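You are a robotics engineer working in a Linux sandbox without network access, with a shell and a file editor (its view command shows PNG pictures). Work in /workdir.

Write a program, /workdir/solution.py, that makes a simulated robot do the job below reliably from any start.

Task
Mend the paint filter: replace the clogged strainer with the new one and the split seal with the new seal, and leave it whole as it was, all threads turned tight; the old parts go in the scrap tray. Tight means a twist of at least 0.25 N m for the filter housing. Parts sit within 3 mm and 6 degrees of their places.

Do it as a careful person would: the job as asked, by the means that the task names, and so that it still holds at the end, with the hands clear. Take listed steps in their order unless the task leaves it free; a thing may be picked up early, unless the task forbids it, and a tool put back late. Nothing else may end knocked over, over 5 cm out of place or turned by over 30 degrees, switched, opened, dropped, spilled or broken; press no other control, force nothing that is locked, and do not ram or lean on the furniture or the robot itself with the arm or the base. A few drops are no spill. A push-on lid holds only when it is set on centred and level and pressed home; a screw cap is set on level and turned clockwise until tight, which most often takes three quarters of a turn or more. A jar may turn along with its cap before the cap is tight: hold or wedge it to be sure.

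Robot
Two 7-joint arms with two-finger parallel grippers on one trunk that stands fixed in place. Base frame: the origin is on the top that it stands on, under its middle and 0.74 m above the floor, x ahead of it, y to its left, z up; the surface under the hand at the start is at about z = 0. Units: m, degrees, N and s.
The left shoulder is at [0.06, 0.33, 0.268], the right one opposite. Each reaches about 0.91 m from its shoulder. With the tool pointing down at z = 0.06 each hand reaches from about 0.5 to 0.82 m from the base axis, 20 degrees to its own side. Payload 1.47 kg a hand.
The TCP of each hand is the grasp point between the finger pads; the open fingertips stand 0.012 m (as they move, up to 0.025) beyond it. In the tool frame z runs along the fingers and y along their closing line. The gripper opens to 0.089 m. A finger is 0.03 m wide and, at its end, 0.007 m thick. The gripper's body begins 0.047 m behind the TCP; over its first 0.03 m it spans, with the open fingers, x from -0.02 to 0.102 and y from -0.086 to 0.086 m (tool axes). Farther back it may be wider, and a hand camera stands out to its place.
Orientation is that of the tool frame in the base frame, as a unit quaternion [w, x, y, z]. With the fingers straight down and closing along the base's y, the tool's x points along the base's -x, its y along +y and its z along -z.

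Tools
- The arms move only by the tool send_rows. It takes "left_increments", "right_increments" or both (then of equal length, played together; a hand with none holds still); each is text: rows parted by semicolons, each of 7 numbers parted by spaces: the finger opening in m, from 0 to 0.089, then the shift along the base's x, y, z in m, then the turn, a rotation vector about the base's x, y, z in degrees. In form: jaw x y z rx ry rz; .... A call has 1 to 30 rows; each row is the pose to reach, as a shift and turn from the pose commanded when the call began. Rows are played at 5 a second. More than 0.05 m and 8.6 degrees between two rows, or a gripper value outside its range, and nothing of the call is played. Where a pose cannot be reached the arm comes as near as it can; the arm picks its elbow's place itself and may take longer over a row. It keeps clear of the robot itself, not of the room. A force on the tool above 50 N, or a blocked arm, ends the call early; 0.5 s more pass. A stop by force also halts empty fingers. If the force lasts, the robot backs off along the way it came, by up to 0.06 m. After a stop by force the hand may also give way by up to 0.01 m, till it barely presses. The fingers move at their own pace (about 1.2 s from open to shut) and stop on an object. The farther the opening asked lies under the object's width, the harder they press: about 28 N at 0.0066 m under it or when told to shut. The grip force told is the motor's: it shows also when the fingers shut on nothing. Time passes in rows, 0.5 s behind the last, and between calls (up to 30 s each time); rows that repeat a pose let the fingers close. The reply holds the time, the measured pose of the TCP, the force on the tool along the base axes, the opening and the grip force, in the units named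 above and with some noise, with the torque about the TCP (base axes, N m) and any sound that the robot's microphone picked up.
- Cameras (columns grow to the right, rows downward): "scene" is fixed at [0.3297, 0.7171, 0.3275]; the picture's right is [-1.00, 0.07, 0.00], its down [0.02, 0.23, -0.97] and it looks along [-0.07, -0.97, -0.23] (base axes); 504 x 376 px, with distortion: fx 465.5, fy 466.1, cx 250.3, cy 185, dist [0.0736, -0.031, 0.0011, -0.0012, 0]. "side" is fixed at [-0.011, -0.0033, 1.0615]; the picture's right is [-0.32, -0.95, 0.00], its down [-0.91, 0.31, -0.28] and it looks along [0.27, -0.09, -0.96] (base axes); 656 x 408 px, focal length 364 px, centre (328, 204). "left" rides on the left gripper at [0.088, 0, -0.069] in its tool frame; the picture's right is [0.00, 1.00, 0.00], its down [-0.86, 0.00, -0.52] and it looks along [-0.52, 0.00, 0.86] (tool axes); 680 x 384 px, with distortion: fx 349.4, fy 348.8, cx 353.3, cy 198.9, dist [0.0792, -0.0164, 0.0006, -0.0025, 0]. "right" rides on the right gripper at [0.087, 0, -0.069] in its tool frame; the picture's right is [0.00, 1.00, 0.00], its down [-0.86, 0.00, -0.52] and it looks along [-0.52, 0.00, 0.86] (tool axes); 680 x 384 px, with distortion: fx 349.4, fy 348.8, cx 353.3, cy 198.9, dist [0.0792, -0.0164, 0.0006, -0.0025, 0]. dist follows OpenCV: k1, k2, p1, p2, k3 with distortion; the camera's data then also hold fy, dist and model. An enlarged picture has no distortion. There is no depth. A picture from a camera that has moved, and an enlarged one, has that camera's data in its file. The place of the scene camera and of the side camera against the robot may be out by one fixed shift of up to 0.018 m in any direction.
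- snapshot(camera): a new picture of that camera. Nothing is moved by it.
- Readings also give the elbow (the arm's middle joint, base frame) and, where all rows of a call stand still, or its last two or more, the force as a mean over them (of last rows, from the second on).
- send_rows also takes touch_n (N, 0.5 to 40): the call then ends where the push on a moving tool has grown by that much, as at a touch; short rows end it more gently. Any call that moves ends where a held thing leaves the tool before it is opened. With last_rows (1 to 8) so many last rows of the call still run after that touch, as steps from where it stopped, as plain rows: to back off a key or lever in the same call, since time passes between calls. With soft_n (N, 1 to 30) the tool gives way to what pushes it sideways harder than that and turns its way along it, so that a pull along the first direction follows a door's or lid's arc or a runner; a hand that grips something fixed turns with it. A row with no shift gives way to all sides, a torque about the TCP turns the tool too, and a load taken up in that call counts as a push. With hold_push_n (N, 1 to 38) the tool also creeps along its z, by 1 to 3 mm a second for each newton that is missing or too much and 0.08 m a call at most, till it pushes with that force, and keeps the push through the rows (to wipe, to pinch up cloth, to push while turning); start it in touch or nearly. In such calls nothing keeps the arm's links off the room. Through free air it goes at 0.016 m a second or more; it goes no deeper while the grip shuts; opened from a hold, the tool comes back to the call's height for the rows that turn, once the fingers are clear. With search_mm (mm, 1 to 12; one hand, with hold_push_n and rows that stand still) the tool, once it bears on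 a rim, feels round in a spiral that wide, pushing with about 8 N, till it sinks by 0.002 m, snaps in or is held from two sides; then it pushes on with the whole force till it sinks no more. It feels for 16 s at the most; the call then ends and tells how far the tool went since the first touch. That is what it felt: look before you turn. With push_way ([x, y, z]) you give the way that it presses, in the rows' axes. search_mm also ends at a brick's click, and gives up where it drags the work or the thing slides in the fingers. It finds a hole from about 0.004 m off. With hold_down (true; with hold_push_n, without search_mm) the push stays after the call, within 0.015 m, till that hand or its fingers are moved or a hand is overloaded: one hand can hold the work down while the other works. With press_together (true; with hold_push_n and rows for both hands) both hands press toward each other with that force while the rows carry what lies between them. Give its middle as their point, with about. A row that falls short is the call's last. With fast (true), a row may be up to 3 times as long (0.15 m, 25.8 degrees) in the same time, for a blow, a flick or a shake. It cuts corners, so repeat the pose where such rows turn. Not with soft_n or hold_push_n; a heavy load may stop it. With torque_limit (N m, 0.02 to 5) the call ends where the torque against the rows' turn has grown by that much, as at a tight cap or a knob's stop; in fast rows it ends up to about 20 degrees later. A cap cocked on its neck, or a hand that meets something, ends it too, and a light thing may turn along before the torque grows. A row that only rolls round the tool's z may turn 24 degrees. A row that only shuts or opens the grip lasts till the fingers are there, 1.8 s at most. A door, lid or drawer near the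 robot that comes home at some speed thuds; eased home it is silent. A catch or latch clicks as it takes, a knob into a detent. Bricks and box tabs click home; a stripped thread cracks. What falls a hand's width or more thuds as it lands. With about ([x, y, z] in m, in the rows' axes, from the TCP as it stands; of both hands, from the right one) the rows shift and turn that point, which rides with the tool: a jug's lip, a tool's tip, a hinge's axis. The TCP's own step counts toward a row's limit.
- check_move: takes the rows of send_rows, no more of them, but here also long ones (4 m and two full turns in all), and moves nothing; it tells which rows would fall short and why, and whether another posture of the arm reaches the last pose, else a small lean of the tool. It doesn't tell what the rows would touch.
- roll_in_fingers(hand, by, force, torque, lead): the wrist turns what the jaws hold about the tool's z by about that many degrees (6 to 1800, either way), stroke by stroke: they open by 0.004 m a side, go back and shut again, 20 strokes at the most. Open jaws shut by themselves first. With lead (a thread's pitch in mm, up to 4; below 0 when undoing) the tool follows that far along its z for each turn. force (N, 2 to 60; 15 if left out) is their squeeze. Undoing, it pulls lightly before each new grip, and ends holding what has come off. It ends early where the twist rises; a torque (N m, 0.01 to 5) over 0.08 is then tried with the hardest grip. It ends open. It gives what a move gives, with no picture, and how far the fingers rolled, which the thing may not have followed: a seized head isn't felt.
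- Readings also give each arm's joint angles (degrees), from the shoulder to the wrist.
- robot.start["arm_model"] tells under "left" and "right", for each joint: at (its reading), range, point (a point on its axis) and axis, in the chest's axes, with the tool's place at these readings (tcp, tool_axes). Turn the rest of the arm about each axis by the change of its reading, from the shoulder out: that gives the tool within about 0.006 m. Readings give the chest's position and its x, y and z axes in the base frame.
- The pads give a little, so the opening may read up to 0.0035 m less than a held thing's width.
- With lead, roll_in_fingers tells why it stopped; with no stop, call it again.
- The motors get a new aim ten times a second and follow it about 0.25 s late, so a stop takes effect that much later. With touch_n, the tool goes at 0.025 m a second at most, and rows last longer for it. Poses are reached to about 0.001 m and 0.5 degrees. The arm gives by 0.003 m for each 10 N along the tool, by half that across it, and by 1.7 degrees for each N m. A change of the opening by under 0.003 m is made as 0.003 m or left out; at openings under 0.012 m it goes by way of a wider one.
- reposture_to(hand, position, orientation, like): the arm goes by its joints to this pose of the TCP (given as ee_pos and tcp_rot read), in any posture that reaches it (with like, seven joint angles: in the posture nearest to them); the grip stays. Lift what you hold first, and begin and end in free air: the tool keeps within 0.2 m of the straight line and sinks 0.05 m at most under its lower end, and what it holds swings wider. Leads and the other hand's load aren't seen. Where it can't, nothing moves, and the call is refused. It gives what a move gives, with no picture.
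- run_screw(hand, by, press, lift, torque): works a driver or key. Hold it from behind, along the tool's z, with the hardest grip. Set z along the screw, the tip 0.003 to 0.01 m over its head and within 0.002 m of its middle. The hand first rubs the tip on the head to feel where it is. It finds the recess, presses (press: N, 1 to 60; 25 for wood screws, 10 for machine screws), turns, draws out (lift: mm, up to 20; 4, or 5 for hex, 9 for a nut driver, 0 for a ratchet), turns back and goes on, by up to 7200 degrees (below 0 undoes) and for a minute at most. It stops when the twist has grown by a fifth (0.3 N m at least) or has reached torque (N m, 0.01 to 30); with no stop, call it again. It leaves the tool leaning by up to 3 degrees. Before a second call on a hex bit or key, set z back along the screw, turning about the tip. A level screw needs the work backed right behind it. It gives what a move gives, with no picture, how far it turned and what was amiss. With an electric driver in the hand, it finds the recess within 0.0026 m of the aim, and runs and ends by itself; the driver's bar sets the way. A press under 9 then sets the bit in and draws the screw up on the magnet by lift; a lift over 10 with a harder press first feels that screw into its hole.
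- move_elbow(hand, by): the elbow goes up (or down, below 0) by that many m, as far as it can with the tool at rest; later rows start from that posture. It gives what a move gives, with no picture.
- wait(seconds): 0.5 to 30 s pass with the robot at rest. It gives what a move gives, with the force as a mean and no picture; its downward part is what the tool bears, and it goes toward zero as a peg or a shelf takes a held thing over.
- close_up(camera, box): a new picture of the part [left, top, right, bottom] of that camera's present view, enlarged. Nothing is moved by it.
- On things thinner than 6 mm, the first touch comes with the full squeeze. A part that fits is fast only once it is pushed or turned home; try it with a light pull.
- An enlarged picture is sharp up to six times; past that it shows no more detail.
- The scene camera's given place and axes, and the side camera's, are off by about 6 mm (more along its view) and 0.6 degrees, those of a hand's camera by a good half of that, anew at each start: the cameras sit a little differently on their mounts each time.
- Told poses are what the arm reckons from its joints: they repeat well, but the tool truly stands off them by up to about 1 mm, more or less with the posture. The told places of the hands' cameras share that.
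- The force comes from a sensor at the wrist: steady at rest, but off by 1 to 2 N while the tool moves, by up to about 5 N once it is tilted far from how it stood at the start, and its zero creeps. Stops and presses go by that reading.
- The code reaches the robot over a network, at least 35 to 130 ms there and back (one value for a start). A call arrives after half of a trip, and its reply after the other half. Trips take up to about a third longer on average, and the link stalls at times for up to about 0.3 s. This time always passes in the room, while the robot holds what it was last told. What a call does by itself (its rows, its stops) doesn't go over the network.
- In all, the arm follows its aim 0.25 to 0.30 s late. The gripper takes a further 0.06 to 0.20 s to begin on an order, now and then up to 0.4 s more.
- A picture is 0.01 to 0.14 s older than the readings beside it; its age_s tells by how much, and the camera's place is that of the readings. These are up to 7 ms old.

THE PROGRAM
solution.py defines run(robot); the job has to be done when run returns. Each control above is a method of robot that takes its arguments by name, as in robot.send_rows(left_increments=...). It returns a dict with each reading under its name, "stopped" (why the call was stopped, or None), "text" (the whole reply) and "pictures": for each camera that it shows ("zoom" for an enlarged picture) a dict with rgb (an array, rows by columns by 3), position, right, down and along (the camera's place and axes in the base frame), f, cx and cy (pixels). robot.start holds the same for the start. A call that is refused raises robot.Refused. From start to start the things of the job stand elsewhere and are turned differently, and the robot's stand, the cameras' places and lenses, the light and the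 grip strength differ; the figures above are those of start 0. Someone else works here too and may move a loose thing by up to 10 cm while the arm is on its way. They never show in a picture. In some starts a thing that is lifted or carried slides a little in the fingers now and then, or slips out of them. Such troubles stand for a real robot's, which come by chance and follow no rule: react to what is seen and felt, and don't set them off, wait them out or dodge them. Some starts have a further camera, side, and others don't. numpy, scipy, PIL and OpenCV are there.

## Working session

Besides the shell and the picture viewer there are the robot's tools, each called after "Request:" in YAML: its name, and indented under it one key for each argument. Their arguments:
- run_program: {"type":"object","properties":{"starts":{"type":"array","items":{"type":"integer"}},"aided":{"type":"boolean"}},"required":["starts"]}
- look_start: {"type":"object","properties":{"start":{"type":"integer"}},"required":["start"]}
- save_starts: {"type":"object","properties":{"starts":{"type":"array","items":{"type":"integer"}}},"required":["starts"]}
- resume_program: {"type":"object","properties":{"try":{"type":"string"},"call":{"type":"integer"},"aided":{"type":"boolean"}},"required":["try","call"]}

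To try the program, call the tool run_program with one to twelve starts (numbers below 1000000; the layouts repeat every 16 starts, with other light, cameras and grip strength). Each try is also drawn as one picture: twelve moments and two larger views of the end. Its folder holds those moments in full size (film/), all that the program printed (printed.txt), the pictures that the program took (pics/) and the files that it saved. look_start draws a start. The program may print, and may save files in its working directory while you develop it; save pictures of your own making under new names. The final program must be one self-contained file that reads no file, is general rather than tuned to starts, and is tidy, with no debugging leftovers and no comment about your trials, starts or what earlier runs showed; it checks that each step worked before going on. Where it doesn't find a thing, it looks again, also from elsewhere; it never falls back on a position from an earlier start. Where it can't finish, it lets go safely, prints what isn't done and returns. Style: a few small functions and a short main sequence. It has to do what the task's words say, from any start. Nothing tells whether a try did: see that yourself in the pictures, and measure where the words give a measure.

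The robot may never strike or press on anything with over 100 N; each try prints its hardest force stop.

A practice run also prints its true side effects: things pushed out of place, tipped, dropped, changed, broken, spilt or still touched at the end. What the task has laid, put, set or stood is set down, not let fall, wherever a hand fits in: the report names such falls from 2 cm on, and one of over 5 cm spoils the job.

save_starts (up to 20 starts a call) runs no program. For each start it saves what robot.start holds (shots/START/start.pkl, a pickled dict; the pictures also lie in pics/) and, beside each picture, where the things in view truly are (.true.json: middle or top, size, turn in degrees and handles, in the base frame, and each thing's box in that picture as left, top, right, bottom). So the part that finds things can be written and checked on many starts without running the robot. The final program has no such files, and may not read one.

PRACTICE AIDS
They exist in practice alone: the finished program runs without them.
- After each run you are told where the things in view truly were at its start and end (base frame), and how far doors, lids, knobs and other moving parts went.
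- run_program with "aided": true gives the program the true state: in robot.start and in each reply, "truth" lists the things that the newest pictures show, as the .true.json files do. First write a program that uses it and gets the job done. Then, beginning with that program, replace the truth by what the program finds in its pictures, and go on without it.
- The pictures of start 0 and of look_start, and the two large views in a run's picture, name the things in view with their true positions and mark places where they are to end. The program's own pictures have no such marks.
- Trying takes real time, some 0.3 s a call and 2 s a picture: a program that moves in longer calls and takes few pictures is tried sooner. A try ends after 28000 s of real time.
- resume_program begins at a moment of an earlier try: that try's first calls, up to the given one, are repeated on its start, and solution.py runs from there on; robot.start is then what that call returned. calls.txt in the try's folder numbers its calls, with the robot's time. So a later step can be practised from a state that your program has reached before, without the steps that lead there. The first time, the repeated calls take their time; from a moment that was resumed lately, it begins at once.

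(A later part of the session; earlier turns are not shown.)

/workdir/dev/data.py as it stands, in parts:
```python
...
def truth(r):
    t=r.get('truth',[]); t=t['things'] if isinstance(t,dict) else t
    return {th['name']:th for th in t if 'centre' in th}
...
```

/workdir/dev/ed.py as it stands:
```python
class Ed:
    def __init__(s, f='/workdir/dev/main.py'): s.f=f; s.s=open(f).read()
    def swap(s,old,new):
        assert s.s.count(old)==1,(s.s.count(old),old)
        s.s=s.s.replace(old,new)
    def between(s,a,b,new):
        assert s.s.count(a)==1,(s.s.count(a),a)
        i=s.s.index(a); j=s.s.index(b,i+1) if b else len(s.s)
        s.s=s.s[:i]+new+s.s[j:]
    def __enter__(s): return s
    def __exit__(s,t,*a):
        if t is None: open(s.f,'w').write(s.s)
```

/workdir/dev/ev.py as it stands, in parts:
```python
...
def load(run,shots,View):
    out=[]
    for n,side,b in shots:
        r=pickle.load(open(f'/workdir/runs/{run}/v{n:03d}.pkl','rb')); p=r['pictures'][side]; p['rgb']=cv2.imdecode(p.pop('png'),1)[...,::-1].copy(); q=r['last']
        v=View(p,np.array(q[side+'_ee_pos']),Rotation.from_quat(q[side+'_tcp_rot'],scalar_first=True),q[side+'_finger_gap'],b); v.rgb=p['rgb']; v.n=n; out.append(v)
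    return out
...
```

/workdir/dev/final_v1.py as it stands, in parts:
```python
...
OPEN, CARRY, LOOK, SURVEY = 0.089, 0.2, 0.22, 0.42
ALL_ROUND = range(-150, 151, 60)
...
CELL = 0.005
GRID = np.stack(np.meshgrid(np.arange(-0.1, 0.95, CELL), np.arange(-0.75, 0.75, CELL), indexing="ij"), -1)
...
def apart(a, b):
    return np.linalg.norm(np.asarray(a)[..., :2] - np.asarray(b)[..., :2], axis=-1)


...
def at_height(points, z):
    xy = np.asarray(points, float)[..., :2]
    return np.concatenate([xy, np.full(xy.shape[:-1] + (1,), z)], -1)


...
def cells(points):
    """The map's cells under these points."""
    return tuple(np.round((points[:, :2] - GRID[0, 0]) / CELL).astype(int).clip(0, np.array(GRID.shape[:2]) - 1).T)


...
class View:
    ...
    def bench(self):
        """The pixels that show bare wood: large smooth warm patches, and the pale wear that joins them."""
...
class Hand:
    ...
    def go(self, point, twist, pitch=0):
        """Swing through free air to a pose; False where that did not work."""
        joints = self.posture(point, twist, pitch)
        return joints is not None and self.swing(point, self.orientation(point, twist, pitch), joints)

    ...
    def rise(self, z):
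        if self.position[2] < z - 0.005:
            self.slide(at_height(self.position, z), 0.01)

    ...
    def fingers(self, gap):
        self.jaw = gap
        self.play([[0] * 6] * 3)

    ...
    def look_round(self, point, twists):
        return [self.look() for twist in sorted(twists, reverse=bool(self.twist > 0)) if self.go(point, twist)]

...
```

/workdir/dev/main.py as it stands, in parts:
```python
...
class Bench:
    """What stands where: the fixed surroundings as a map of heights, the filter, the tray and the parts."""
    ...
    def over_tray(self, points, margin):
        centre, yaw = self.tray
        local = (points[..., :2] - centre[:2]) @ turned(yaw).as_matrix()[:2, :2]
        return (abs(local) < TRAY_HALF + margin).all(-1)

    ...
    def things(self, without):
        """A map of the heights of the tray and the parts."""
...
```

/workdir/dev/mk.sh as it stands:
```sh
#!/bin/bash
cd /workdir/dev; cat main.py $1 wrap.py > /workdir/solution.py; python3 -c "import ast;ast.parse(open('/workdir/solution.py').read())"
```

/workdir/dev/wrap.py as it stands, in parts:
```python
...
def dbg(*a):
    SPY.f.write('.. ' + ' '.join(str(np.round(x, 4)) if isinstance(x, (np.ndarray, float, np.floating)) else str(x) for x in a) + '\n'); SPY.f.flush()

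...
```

View /workdir/runs/032_start1003/film.png

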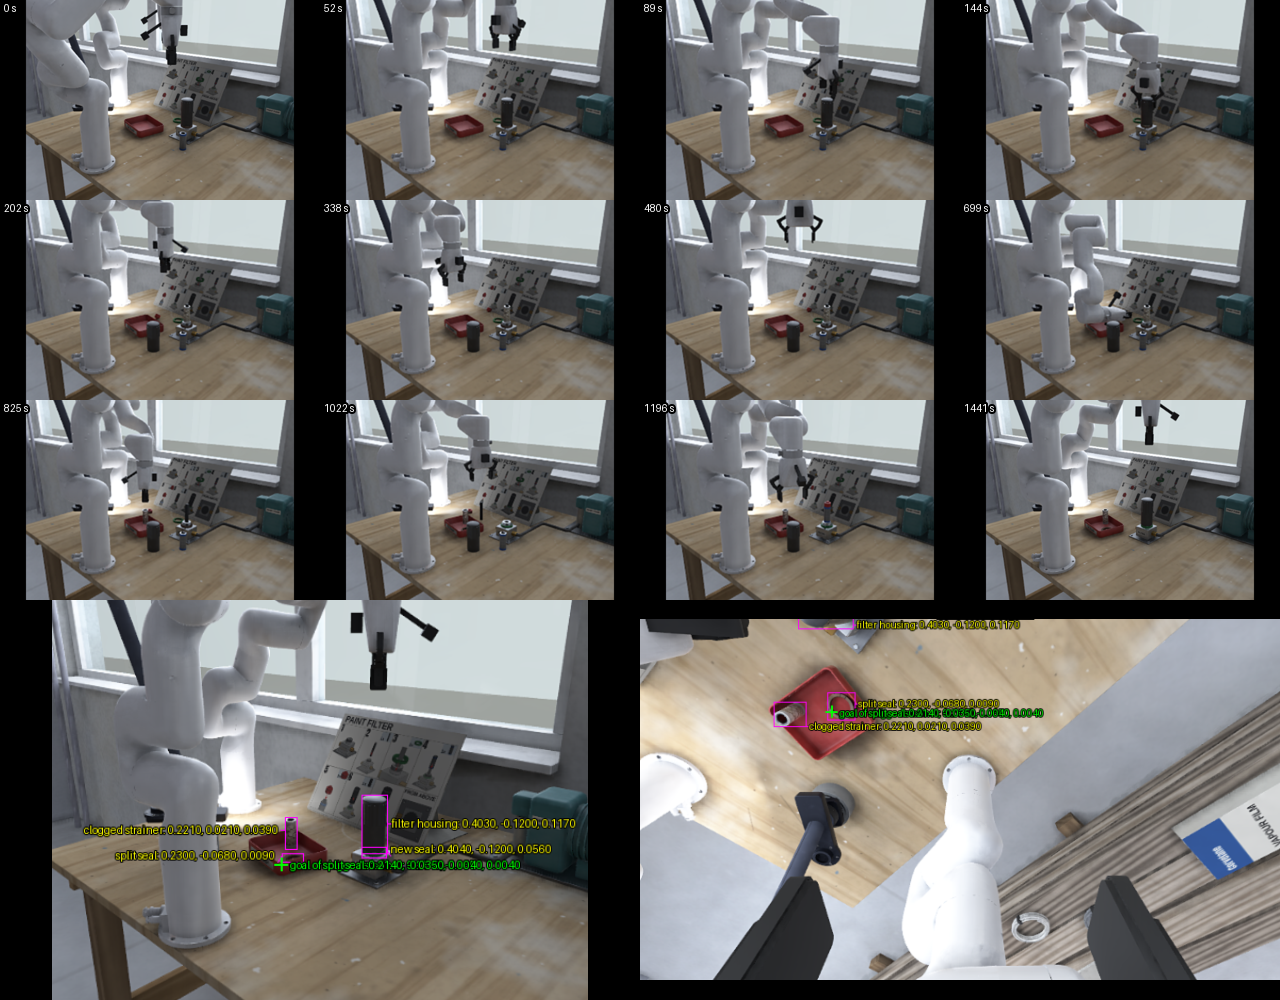

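View /workdir/runs/032_start1009/film.png

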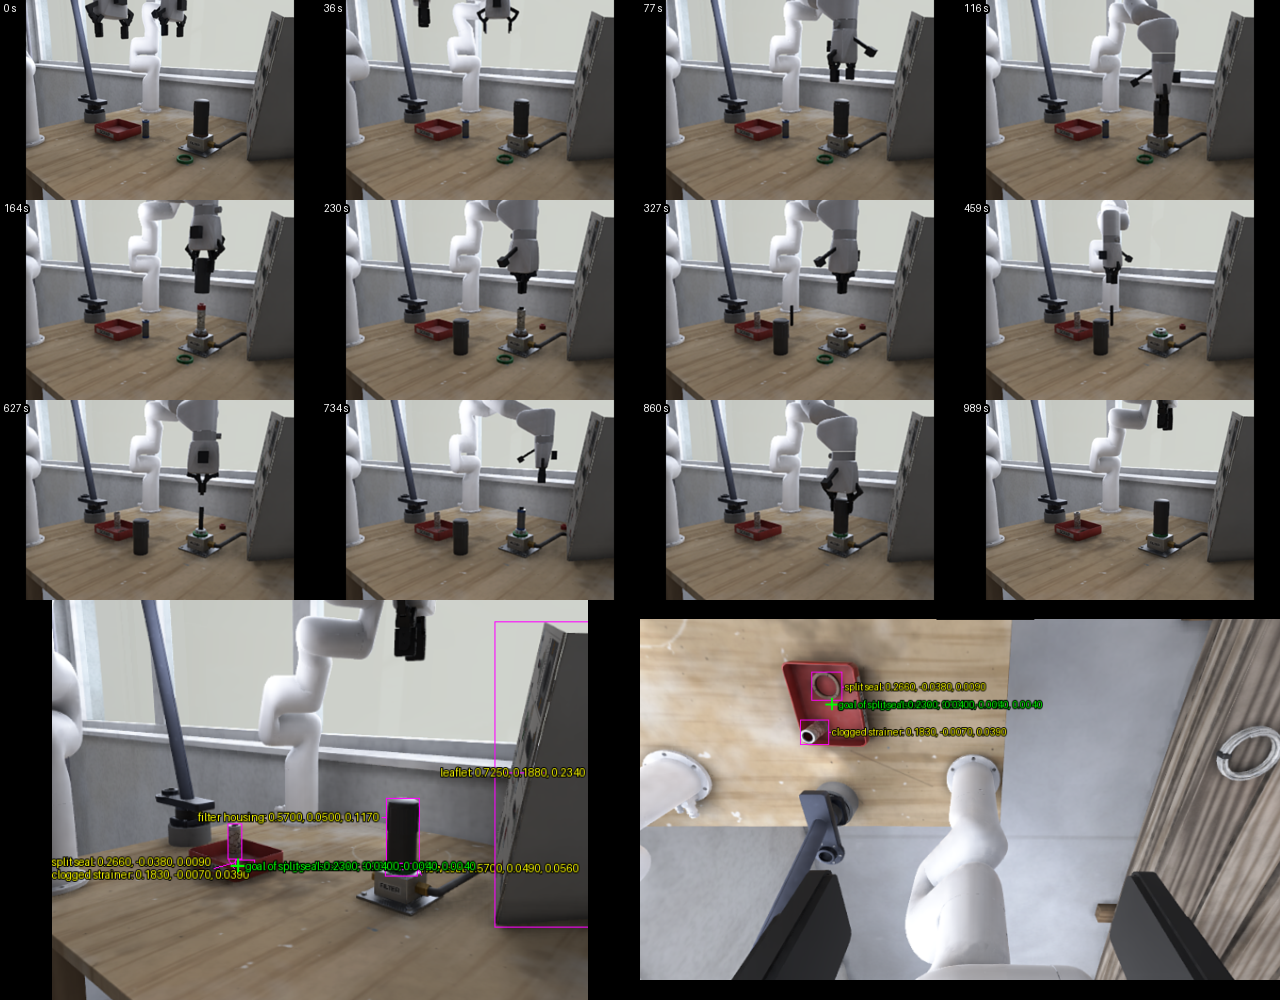

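View /workdir/runs/032_start1011/film.png

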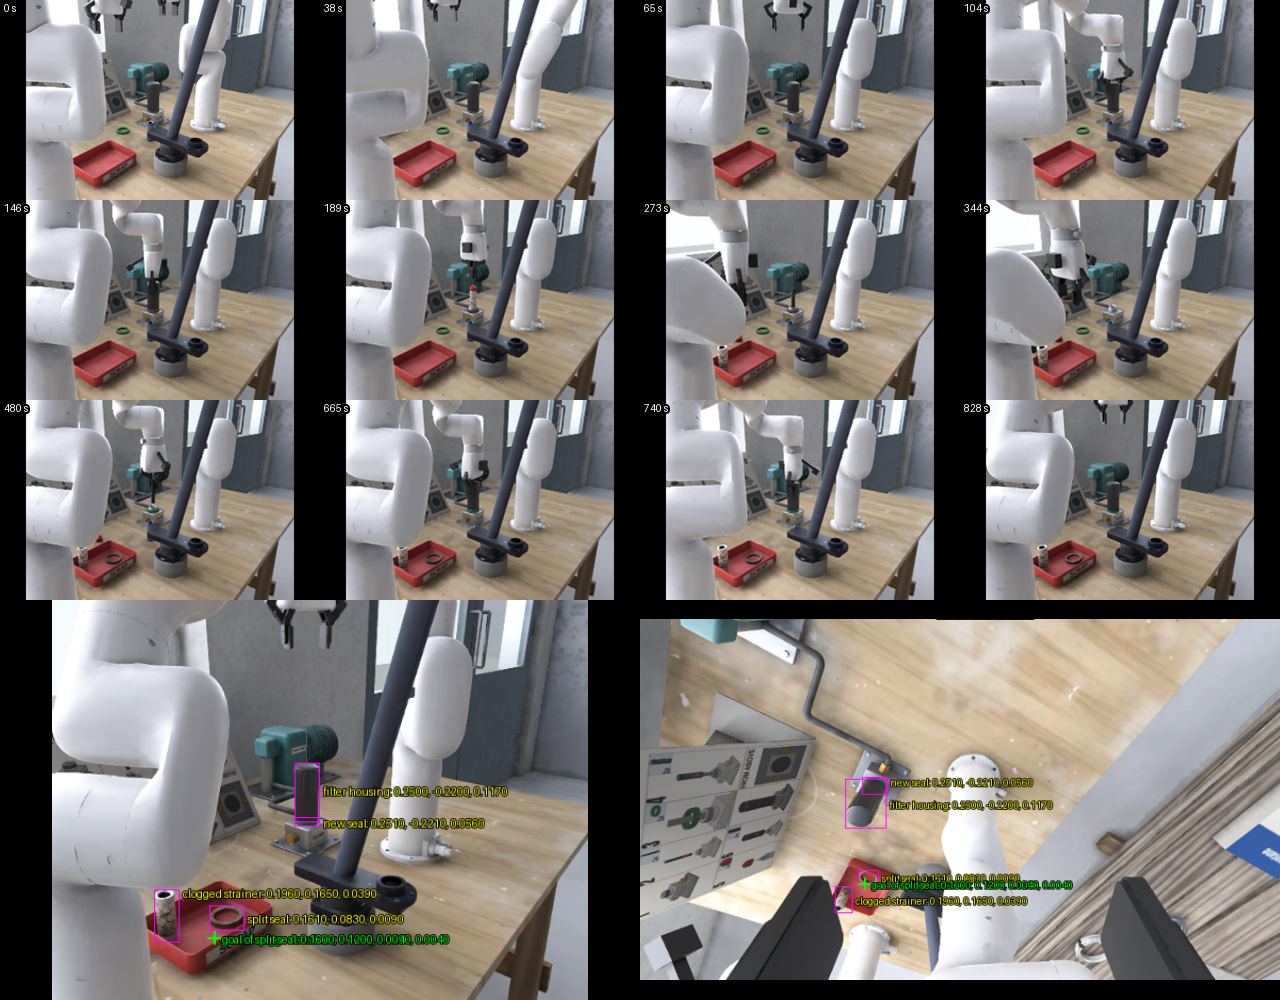

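```bash
cd /workdir/runs; ls 032_start1009 032_start1009/film; ls 032_start1009/pics | wc -l; ls 032_start1009/pics | head -8; cat 032_start1009/printed.txt; awk '{print $4}' 032_start1009/calls.txt | sort | uniq -c
```

```text
032_start1009:
calls.txt
film
film.png
pics
printed.txt
solution.py

032_start1009/film:
00_0s.png
01_36s.png
02_77s.png
03_116s.png
04_164s.png
05_230s.png
06_327s.png
07_459s.png
08_627s.png
09_734s.png
10_860s.png
11_989s.png
142
000_left.json
000_left.png
000_right.json
000_right.png
000_scene.json
000_scene.png
000_side.json
000_side.png
The housing is tight: its twist rose to 0.5 N m after 1070 degrees.
     99 reposture_to
      8 roll_in_fingers
    210 send_rows
     67 snapshot
     67 wait
```

```bash
cd /workdir/runs/032_start1009; ls pics | grep png | tail -24 | tr '\n' ' '; echo; sed -n 355,415p calls.txt | tr '\n' ';'; python3 - <<'EOF'
import cv2,glob,numpy as np,json
fs=sorted(glob.glob('pics/*.png'))[-12:]
ims=[]
for f in fs:
    im=cv2.resize(cv2.imread(f),(425,240)); cv2.putText(im,f[5:],(4,16),0,0.5,(0,255,255),1); ims.append(im)
    print(f, np.round(json.load(open(f[:-3]+'json'))['position'],3))
cv2.imwrite('/workdir/tmp/s1009.png',np.vstack([np.hstack(ims[i:i+3]) for i in range(0,12,3)]))
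EOF
```

```text
331_left.png 334_left.png 337_left.png 355_left.png 358_left.png 361_left.png 383_left.png 386_left.png 389_left.png 402_left.png 405_left.png 408_left.png 411_left.png 414_left.png 417_left.png 421_left.png 424_left.png 427_left.png 430_left.png 433_left.png 437_left.png 456_left.png 459_left.png 462_left.png 
355 739.8 s reposture_to;356 740.9 s wait;357 740.9 s snapshot;358 743.0 s reposture_to;359 744.0 s wait;360 744.0 s snapshot;361 746.1 s reposture_to;362 747.1 s wait;363 747.2 s snapshot;364 749.2 s reposture_to;365 750.2 s wait;366 750.3 s snapshot;367 754.9 s send_rows;368 755.7 s reposture_to;369 756.8 s wait;370 756.8 s snapshot;371 758.9 s reposture_to;372 759.9 s wait;373 760.0 s snapshot;374 762.0 s reposture_to;375 763.0 s wait;376 763.1 s snapshot;377 765.1 s reposture_to;378 766.1 s wait;379 766.2 s snapshot;380 768.2 s reposture_to;381 769.3 s wait;382 769.3 s snapshot;383 771.4 s reposture_to;384 772.4 s wait;385 772.4 s snapshot;386 775.9 s reposture_to;387 778.0 s reposture_to;388 779.6 s send_rows;389 785.8 s send_rows;390 788.6 s send_rows;391 790.2 s send_rows;392 792.0 s send_rows;393 797.0 s send_rows;394 799.7 s reposture_to;395 802.7 s send_rows;396 807.5 s send_rows;397 809.3 s send_rows;398 811.7 s send_rows;399 813.5 s send_rows;400 816.1 s send_rows;401 818.5 s reposture_to;402 819.5 s wait;403 819.6 s snapshot;404 823.6 s reposture_to;405 824.6 s wait;406 824.8 s snapshot;407 827.9 s reposture_to;408 829.0 s wait;409 829.0 s snapshot;410 830.9 s reposture_to;411 831.9 s send_rows;412 837.7 s send_rows;413 839.3 s send_rows;414 840.9 s send_rows;415 845.8 s send_rows;pics/411_left.png [0.581 0.35  0.289]
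pics/414_left.png [0.507 0.397 0.289]
pics/417_left.png [0.431 0.357 0.289]
pics/421_left.png [0.424 0.369 0.289]
pics/424_left.png [0.5   0.412 0.288]
pics/427_left.png [0.575 0.368 0.289]
pics/430_left.png [0.574 0.281 0.289]
pics/433_left.png [0.498 0.239 0.289]
pics/437_left.png [0.424 0.283 0.288]
pics/456_left.png [ 0.354 -0.126  0.29 ]
pics/459_left.png [ 0.495 -0.176  0.29 ]
pics/462_left.png [ 0.468 -0.028  0.289]
```

View /workdir/tmp/s1009.png

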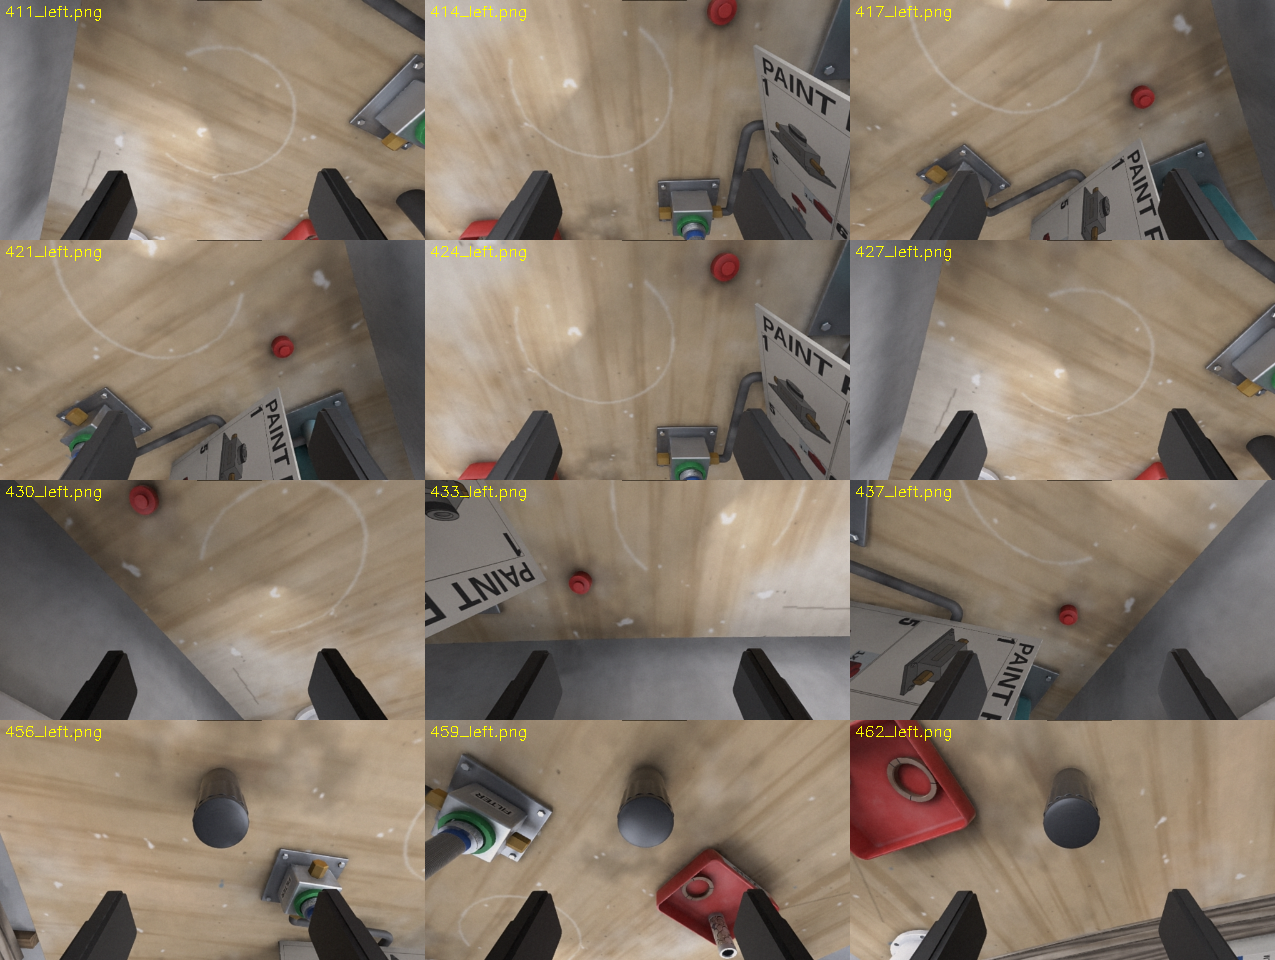

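```bash
cd /workdir/runs/032_start1009; python3 - <<'EOF'
import cv2,glob,numpy as np
fs=sorted(glob.glob('film/*.png'))
ref=None
for f in fs:
    im=cv2.imread(f,0).astype(np.float32); h,w=im.shape
    roi=im[int(h*.45):int(h*.85),int(w*.80):]
    if ref is None: ref=roi
    print(f,im.shape,np.round(cv2.phaseCorrelate(ref,roi)[0],2), round(float(abs(roi-ref).mean()),1))
EOF
cd ..; grep -l "MOVED leaflet" */log.txt; grep -h "MOVED leaflet" */log.txt
```

```text
film/00_0s.png (400, 640) [0. 0.] 0.0
film/01_36s.png (400, 640) [ 0.2  -0.02] 0.7
film/02_77s.png (400, 640) [0.19 0.04] 0.7
film/03_116s.png (400, 640) [0.22 0.06] 0.7
film/04_164s.png (400, 640) [0.2 0. ] 0.7
film/05_230s.png (400, 640) [0.23 0.03] 0.7
film/06_327s.png (400, 640) [0.2  0.07] 0.7
film/07_459s.png (400, 640) [ 0.21 -0.04] 0.7
film/08_627s.png (400, 640) [ 0.21 -0.  ] 0.7
film/09_734s.png (400, 640) [0.23 0.01] 0.8
film/10_860s.png (400, 640) [0.42 0.12] 1.2
film/11_989s.png (400, 640) [0.4  0.33] 1.1
027_start88/log.txt
029_start94/log.txt
>> MOVED leaflet [0.715, 0.06, 0.133] -> [0.719, 0.059, 0.133] yaw -133.0->-132.0
>> MOVED leaflet [0.421, 0.337, 0.133] -> [0.421, 0.33, 0.133] yaw -1.0->-1.0
```

```bash
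cd /workdir; cat > solution.py <<'EOF'
def run(robot):
    print(robot.start["text"])
    r = robot.snapshot(camera="scene")
    t = r.get("truth"); t = t["things"] if isinstance(t, dict) else t
    print([(x["name"], x.get("centre"), x.get("size"), x.get("yaw")) for x in t if x["name"] in ("leaflet", "filter retainer")])
    robot.snapshot(camera="left")
EOF
```

```text
(no output)
```

Request:
resume_program:
  try: "032_start1009"
  call: 389
  aided: true

```text
start 1009: the program ran to its end; ended at 786 s after 2 calls; force stops 0; side effects: none; picture: runs/033_start1009/film.png
truly, at the start (base frame, m): new seal middle [0.585, -0.059, 0.005], turned 26.0 degrees; new strainer middle [0.349, 0.003, 0.035], turned -29.0 degrees; filter housing middle [0.57, 0.05, 0.117], turned 0.0 degrees; split seal middle [0.57, 0.05, 0.056], turned 0.0 degrees; scrap tray top [0.23, -0.04, 0.004], turned 0.0 degrees; scrap tray middle [0.23, -0.04, 0.018], turned 0.0 degrees; leaflet middle [0.721, 0.194, 0.235], turned -36.0 degrees
truly, at the end (base frame, m): filter core middle [0.57, 0.05, 0.104], turned -65.0 degrees; new seal middle [0.57, 0.049, 0.056], turned -37.0 degrees; new strainer middle [0.571, 0.05, 0.106], turned -19.0 degrees; filter retainer middle [0.591, 0.371, 0.011], turned -15.0 degrees; filter housing middle [0.44, -0.11, 0.057], turned 42.0 degrees; clogged strainer middle [0.183, -0.007, 0.039], turned -31.0 degrees; split seal middle [0.266, -0.038, 0.009], turned 86.0 degrees; scrap tray top [0.23, -0.04, 0.004], turned 0.0 degrees; leaflet middle [0.721, 0.194, 0.235], turned -36.0 degrees
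clock: 785.8
left_ee_pos: [0.5907, 0.3728, 0.0799]
left_tcp_rot: [0.001, -0.216, 0.976, -0.003]
left_contact_force: [0.1, 0.1, 0.1]
left_torque: [-0.01, 0.0, 0.02]
left_finger_gap: 0.0435
left_grip_force: 0.0
left_joint angles: [-2.9, 22.7, -1.9, 113.1, 1.6, 44.1, -160.8]
left_elbow: [0.221, 0.34, 0.518]
right_ee_pos: [0.3218, -0.3301, 0.6394]
right_tcp_rot: [0.001, 1.0, 0.001, 0.0]
right_contact_force: [-0.2, 0.0, 0.3]
right_torque: [0.0, -0.04, -0.01]
right_finger_gap: 0.089
right_grip_force: 0.1
right_joint angles: [51.3, 0.5, -52.2, 34.5, 0.4, 145.2, -0.6]
right_elbow: [0.1139, -0.3289, 0.5611]
left joints allow a turn about the tool's z of: [20.0, -360.0]
chest position: [0.0, 0.0001, 0.268]
chest axes: [[1.0, 0.0, 0.0], [0.0, 1.0, 0.0], [0.0, 0.0, 1.0]]
[('filter retainer', [0.591, 0.371, 0.011], [0.028, 0.028, 0.022], -15.0), ('leaflet', [0.721, 0.194, 0.235], [0.42, 0.193, 0.265], -36.0)]
```

```bash
cd /workdir; cat > solution.py <<'EOF'
def run(robot):
    print("\n".join(l for l in robot.start["text"].split("\n") if not l.startswith(("right", "chest"))))
    r = robot.snapshot(camera="scene")
    t = r.get("truth"); t = t["things"] if isinstance(t, dict) else t
    print([(x["name"], x.get("centre"), x.get("size"), x.get("yaw")) for x in t if x["name"] in ("leaflet", "filter retainer")])
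    robot.snapshot(camera="left")
EOF
```

```text
(no output)
```

Request:
resume_program:
  try: "032_start1009"
  call: 394
  aided: true

```text
start 1009: the program ran to its end; ended at 800 s after 2 calls; force stops 0; side effects: pf keeper is still touched; picture: runs/034_start1009/film.png
truly, at the start (base frame, m): new seal middle [0.585, -0.059, 0.005], turned 26.0 degrees; new strainer middle [0.349, 0.003, 0.035], turned -29.0 degrees; filter housing middle [0.57, 0.05, 0.117], turned 0.0 degrees; split seal middle [0.57, 0.05, 0.056], turned 0.0 degrees; scrap tray top [0.23, -0.04, 0.004], turned 0.0 degrees; scrap tray middle [0.23, -0.04, 0.018], turned 0.0 degrees; leaflet middle [0.721, 0.194, 0.235], turned -36.0 degrees
truly, at the end (base frame, m): filter core middle [0.57, 0.05, 0.104], turned -65.0 degrees; new seal middle [0.57, 0.049, 0.056], turned -37.0 degrees; new strainer middle [0.571, 0.05, 0.106], turned -19.0 degrees; filter retainer middle [0.569, 0.052, 0.211], turned -49.0 degrees; filter housing middle [0.44, -0.11, 0.057], turned 42.0 degrees; clogged strainer middle [0.183, -0.007, 0.039], turned -31.0 degrees; split seal middle [0.266, -0.038, 0.009], turned 86.0 degrees; scrap tray top [0.23, -0.04, 0.004], turned 0.0 degrees; leaflet middle [0.725, 0.188, 0.234], turned -37.0 degrees; scrap tray middle [0.23, -0.04, 0.018], turned 0.0 degrees
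clock: 799.7
left_ee_pos: [0.5696, 0.0514, 0.2264]
left_tcp_rot: [0.002, 0.075, 0.997, 0.001]
left_contact_force: [-0.3, 0.2, -0.3]
left_torque: [-0.03, -0.06, 0.02]
left_finger_gap: 0.0275
left_grip_force: 25.8
left_joint angles: [27.1, 21.6, 1.9, 89.1, -0.9, 69.3, -159.4]
left_elbow: [0.198, 0.257, 0.521]
[('filter retainer', [0.569, 0.052, 0.211], [0.028, 0.028, 0.022], -49.0), ('leaflet', [0.725, 0.188, 0.234], [0.42, 0.193, 0.265], -37.0)]
```

```bash
cd /workdir; cp dev/final_v1.py solution.py; cat dev/crowd.py; cat dev/slipper.py; cd dev; python3 - <<'EOF'
from ed import Ed
with Ed() as e:
    e.between('    def post(self, hand, point, z):','    def free_spots','''    def headroom(self):
        """A map of the distances from anything tall."""
        return ndimage.distance_transform_edt(self.ground < 0.25) * CELL

    def post(self, hand, point, z):
        """The nearest place to a point where the hand can turn all round."""
        reach = apart(GRID, hand.base)
        roomy = GRID[(self.headroom() > 0.12) & (reach > 0.24) & (reach < 0.86 - 0.8 * z)]
        return at_height(roomy[apart(roomy, point).argmin()], z)

''')
    e.swap('''def look_at(hand, bench, part, point, z=LOOK, twists=ALL_ROUND):
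    """Views from all round a point, with the other parts that stand on the bench left out."""
    hand.rise(z)
    hand.fingers(OPEN)
    views = hand.look_round(bench.post(hand, point, z), twists)
''','''def set_out(hand, bench, point, z):
    """Give the post next to a point, after going round anything tall that the arc to it would pass closely."""
    post = bench.post(hand, point, z)
    start, end = (complex(*(place[:2] - hand.base)) for place in (hand.position, post))
    arc = start * (end / start) ** np.arange(0, 1, 0.2)
    places = hand.base + np.c_[arc.real, arc.imag]
    for place in places[bench.headroom()[cells(places)] < 0.1]:
        detour = bench.post(hand, place, z)
        if apart(detour, hand.position) > 0.03:
            dbg('detour', hand.position, place, bench.headroom()[cells(place[None])], detour, post)
            hand.go(detour, hand.twist)
    return post


def look_at(hand, bench, part, point, z=LOOK, twists=ALL_ROUND):
    """Views from all round a point, with the other parts that stand on the bench left out."""
    hand.rise(z)
    hand.fingers(OPEN)
    views = hand.look_round(set_out(hand, bench, point, z), twists)
''')
    e.swap('''        over, post = at_height(pose.point, z), bench.post(hand, pose.point, z)
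''','''        over, post = at_height(pose.point, z), set_out(hand, bench, pose.point, z)
''')
EOF
```

```text
# ---- practice: park the housing close beside a part that is needed later ----
_free, _move = Bench.free_spots, move
def _crowd(self, hand, part, near, far):
    if part is not HOUSING or near > 0.3: return _free(self, hand, part, near, far)
    other = NEW_SEAL
    taken = (self.ground + self.things(without=part) > 0) | self.over_tray(GRID, 0)
    room = ndimage.distance_transform_edt(~taken) * CELL; d = apart(GRID, self.feet[other]) - other.radius - part.radius; reach = apart(GRID, hand.base)
    ok = (d > 0.004) & (d < 0.009) & (reach > 0.24) & (reach < 0.68)
    rest = ndimage.distance_transform_edt(~((self.ground + self.things(without=other) * (apart(GRID, self.axis) > 0.04) > 0) | self.over_tray(GRID, 0))) * CELL
    spots = sorted(zip(at_height(GRID[ok], 0), -rest[ok]), key=lambda s: s[1])
    dbg('CROWD', other.name, spots[0][0], self.feet[other], spots[0][1])
    return spots
Bench.free_spots = _crowd
def move(hand, bench, part, put):
    dbg('STEP', part.name, put.__name__)
    _move(hand, bench, part, put)

# ---- practice: let parts fall at a random moment of a carry ----
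_SLIP = {'at': None, 'done': set()}
_lower, _play, _swing, _move = lower, Hand.play, Hand.swing, move
def _fall(hand, way):
    keep = hand.jaw; hand.jaw = min(float(hand.read('finger_gap')) + 0.012, OPEN); _SLIP['at'] = None
    _play(hand, [[*(way * (k + 1) * 0.02), 0, 0, 0] for k in range(3)]); hand.jaw = 0; _play(hand, [[0] * 6] * 3)
    dbg('INJECTED', hand.position)
    raise Slipped
def lower(hand, bench, part, poses, near=0.02):
    if _SLIP['want'] and _SLIP['step'] not in _SLIP['done']:
        _SLIP['done'].add(_SLIP['step']); _SLIP['at'] = float(hand.reply['clock']) + _SLIP['rng'].uniform(0.8, 10.5)
    try: return _lower(hand, bench, part, poses, near)
    finally: _SLIP['at'] = None
def _p(self, rows, **o):
    if _SLIP['at'] is not None:
        n = int((_SLIP['at'] - float(self.reply['clock'])) / 0.2)
        if n < len(rows):
            if n > 0: _play(self, rows[:n], **o)
            _fall(self, np.zeros(3))
    return _play(self, rows, **o)
def _s(self, point, aim, joints):
    if _SLIP['at'] is not None and _SLIP['at'] - float(self.reply['clock']) < 2.5 and apart(point, self.position) > 0.07:
        way = unit(point - self.position); f = np.clip((_SLIP['at'] - float(self.reply['clock'])) / 2.5, 0.05, 1)
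        _swing(self, self.position + f * (point - 0.06 * way - self.position), aim, joints)
        _fall(self, way)
    return _swing(self, point, aim, joints)
Hand.play, Hand.swing = _p, _s
def move(hand, bench, part, put):
    if 'rng' not in _SLIP: _SLIP['rng'] = np.random.default_rng(int(abs(hand.robot.start['pictures']['left']['position'][0]) * 1e6) + int(_time.time()))
    _SLIP['step'] = (part.name, put.__name__); _SLIP['want'] = _SLIP['rng'].random() < CHANCE
    dbg('STEP', *_SLIP['step'])
    _move(hand, bench, part, put)
CHANCE = 0.5
```

```bash
cd /workdir/dev; cat > nearby.py <<'EOF'

# ---- practice: park the parts close to the leaflet ----
_free, _move = Bench.free_spots, move
def _near(self, hand, part, near, far):
    if near > 0.3 or 'leaflet' not in SPY.truth: return _free(self, hand, part, near, far)
    taken = (self.ground + self.things(without=part) > 0) | self.over_tray(GRID, 0)
    room = ndimage.distance_transform_edt(~taken) * CELL; head = self.headroom(); reach = apart(GRID, hand.base)
    mine = np.min([apart(GRID, f) for p, f in self.feet.items() if p is not part], 0)
    ok = (room > 0.03) & (head > 0.045) & (head < 0.075) & (reach > 0.26) & (reach < 0.66) & (mine > 0.08) & (apart(GRID, SPY.truth['leaflet']['centre']) < 0.3)
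    if not ok.any(): return _free(self, hand, part, near, far)
    spots = sorted(zip(at_height(GRID[ok], 0), -1e-3 * apart(GRID[ok], self.axis)), key=lambda s: s[1])
    dbg('NEAR', part.name, spots[0][0], head[cells(spots[0][0][None])])
    return spots
Bench.free_spots = _near
def move(hand, bench, part, put):
    dbg('STEP', part.name, put.__name__)
    _move(hand, bench, part, put)
EOF
./mk.sh nearby.py
```

```text
(no output)
```

Request:
run_program:
  starts: [113,114,115,116,117,119]
  aided: true

```text
start 113: the program ran to its end; ended at 1038 s after 463 calls; force stops 0; side effects: none; picture: runs/035_start113/film.png
truly, at the start (base frame, m): new seal middle [0.585, -0.059, 0.005], turned 26.0 degrees; new strainer middle [0.349, 0.003, 0.035], turned -29.0 degrees; filter housing middle [0.57, 0.05, 0.117], turned 0.0 degrees; split seal middle [0.57, 0.05, 0.056], turned 0.0 degrees; scrap tray top [0.23, -0.04, 0.004], turned 0.0 degrees; scrap tray middle [0.23, -0.04, 0.018], turned 0.0 degrees; leaflet middle [0.721, 0.194, 0.235], turned -36.0 degrees
truly, at the end (base frame, m): new seal middle [0.57, 0.05, 0.056], turned -106.0 degrees; filter housing middle [0.57, 0.05, 0.117], turned -141.0 degrees; clogged strainer middle [0.184, -0.006, 0.039], turned 59.0 degrees; split seal middle [0.265, -0.036, 0.009], turned 20.0 degrees; scrap tray top [0.23, -0.04, 0.004], turned 0.0 degrees; leaflet middle [0.721, 0.194, 0.235], turned -36.0 degrees
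The housing is tight: its twist rose to 0.5 N m after 1070 degrees.

start 114: the program ran to its end; ended at 1136 s after 488 calls; force stops 0; side effects: none; picture: runs/035_start114/film.png
truly, at the start (base frame, m): new seal middle [0.456, 0.297, 0.005], turned 96.0 degrees; new strainer middle [0.476, 0.183, 0.035], turned -28.0 degrees; filter housing middle [0.375, 0.092, 0.117], turned -135.0 degrees; split seal middle [0.375, 0.092, 0.056], turned -135.0 degrees; scrap tray top [0.551, 0.396, 0.004], turned -135.0 degrees
truly, at the end (base frame, m): new seal middle [0.376, 0.092, 0.056], turned 153.0 degrees; new strainer middle [0.376, 0.093, 0.106], turned -172.0 degrees; filter housing middle [0.375, 0.092, 0.117], turned 168.0 degrees; clogged strainer middle [0.56, 0.451, 0.039], turned 25.0 degrees; split seal middle [0.531, 0.373, 0.009], turned -12.0 degrees; scrap tray top [0.551, 0.396, 0.004], turned -135.0 degrees
The housing is tight: its twist rose to 0.5 N m after 1157 degrees.

start 115: the program ran to its end; ended at 879 s after 385 calls; force stops 0; side effects: none; picture: runs/035_start115/film.png
truly, at the start (base frame, m): new seal middle [0.283, -0.075, 0.005], turned -53.0 degrees; new strainer middle [0.157, -0.093, 0.035], turned -43.0 degrees; filter housing middle [0.25, -0.22, 0.117], turned -90.0 degrees; split seal middle [0.25, -0.22, 0.056], turned -90.0 degrees; scrap tray top [0.16, 0.12, 0.004], turned -90.0 degrees; leaflet middle [0.496, -0.028, 0.133], turned -89.0 degrees; scrap tray middle [0.16, 0.12, 0.018], turned -90.0 degrees
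truly, at the end (base frame, m): new seal middle [0.251, -0.22, 0.056], turned -53.0 degrees; new strainer middle [0.249, -0.22, 0.106], turned -87.0 degrees; filter housing middle [0.25, -0.22, 0.117], turned -84.0 degrees; clogged strainer middle [0.191, 0.161, 0.039], turned -62.0 degrees; split seal middle [0.159, 0.088, 0.009], turned 44.0 degrees; scrap tray top [0.16, 0.12, 0.004], turned -90.0 degrees
The housing is tight: its twist rose to 0.5 N m after 1134 degrees.

start 116: the program ran to its end; ended at 860 s after 379 calls; force stops 0; side effects: none; picture: runs/035_start116/film.png
truly, at the start (base frame, m): new seal middle [0.514, 0.173, 0.005], turned 148.0 degrees; new strainer middle [0.415, 0.195, 0.035], turned 124.0 degrees; filter housing middle [0.375, 0.092, 0.117], turned -135.0 degrees; split seal middle [0.375, 0.092, 0.056], turned -135.0 degrees; scrap tray top [0.38, 0.379, 0.004], turned -35.0 degrees; leaflet middle [0.715, 0.08, 0.133], turned -120.0 degrees; scrap tray middle [0.38, 0.379, 0.018], turned -35.0 degrees
truly, at the end (base frame, m): new seal middle [0.375, 0.092, 0.056], turned -160.0 degrees; new strainer middle [0.375, 0.092, 0.106], turned -172.0 degrees; filter housing middle [0.375, 0.092, 0.117], turned 89.0 degrees; clogged strainer middle [0.324, 0.377, 0.039], turned -128.0 degrees; split seal middle [0.405, 0.359, 0.009], turned -82.0 degrees; scrap tray top [0.38, 0.379, 0.004], turned -35.0 degrees
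The housing is tight: its twist rose to 0.5 N m after 1080 degrees.

start 117: the program ran to its end; ended at 1449 s after 704 calls; force stops 0; side effects: none; picture: runs/035_start117/film.png
truly, at the start (base frame, m): new seal middle [0.282, 0.211, 0.005], turned -27.0 degrees; new strainer middle [0.528, 0.148, 0.035], turned -92.0 degrees; filter housing middle [0.375, 0.092, 0.117], turned -135.0 degrees; split seal middle [0.375, 0.092, 0.056], turned -135.0 degrees; scrap tray top [0.424, 0.398, 0.004], turned -25.0 degrees; leaflet middle [0.645, 0.071, 0.133], turned -134.0 degrees; scrap tray middle [0.424, 0.398, 0.018], turned -25.0 degrees
truly, at the end (base frame, m): new seal middle [0.375, 0.093, 0.056], turned -26.0 degrees; new strainer middle [0.374, 0.092, 0.106], turned -19.0 degrees; filter housing middle [0.375, 0.092, 0.117], turned 80.0 degrees; clogged strainer middle [0.371, 0.383, 0.039], turned 123.0 degrees; split seal middle [0.456, 0.381, 0.009], turned 115.0 degrees; scrap tray top [0.424, 0.398, 0.004], turned -25.0 degrees; leaflet middle [0.645, 0.071, 0.133], turned -134.0 degrees
The housing is tight: its twist rose to 0.5 N m after 1080 degrees.

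start 119: the program ran to its end; ended at 840 s after 373 calls; force stops 0; side effects: none; picture: runs/035_start119/film.png
truly, at the start (base frame, m): new seal middle [0.37, 0.21, 0.005], turned -18.0 degrees; new strainer middle [0.466, 0.002, 0.035], turned 56.0 degrees; filter housing middle [0.375, 0.092, 0.117], turned -135.0 degrees; split seal middle [0.375, 0.092, 0.056], turned -135.0 degrees; scrap tray top [0.552, 0.396, 0.004], turned -135.0 degrees; scrap tray middle [0.552, 0.396, 0.018], turned -135.0 degrees
truly, at the end (base frame, m): new seal middle [0.375, 0.092, 0.056], turned -23.0 degrees; new strainer middle [0.375, 0.091, 0.106], turned 69.0 degrees; filter housing middle [0.375, 0.092, 0.117], turned 69.0 degrees; clogged strainer middle [0.562, 0.446, 0.039], turned -133.0 degrees; split seal middle [0.525, 0.372, 0.009], turned 19.0 degrees; scrap tray top [0.552, 0.396, 0.004], turned -135.0 degrees
The housing is tight: its twist rose to 0.5 N m after 1071 degrees.
```

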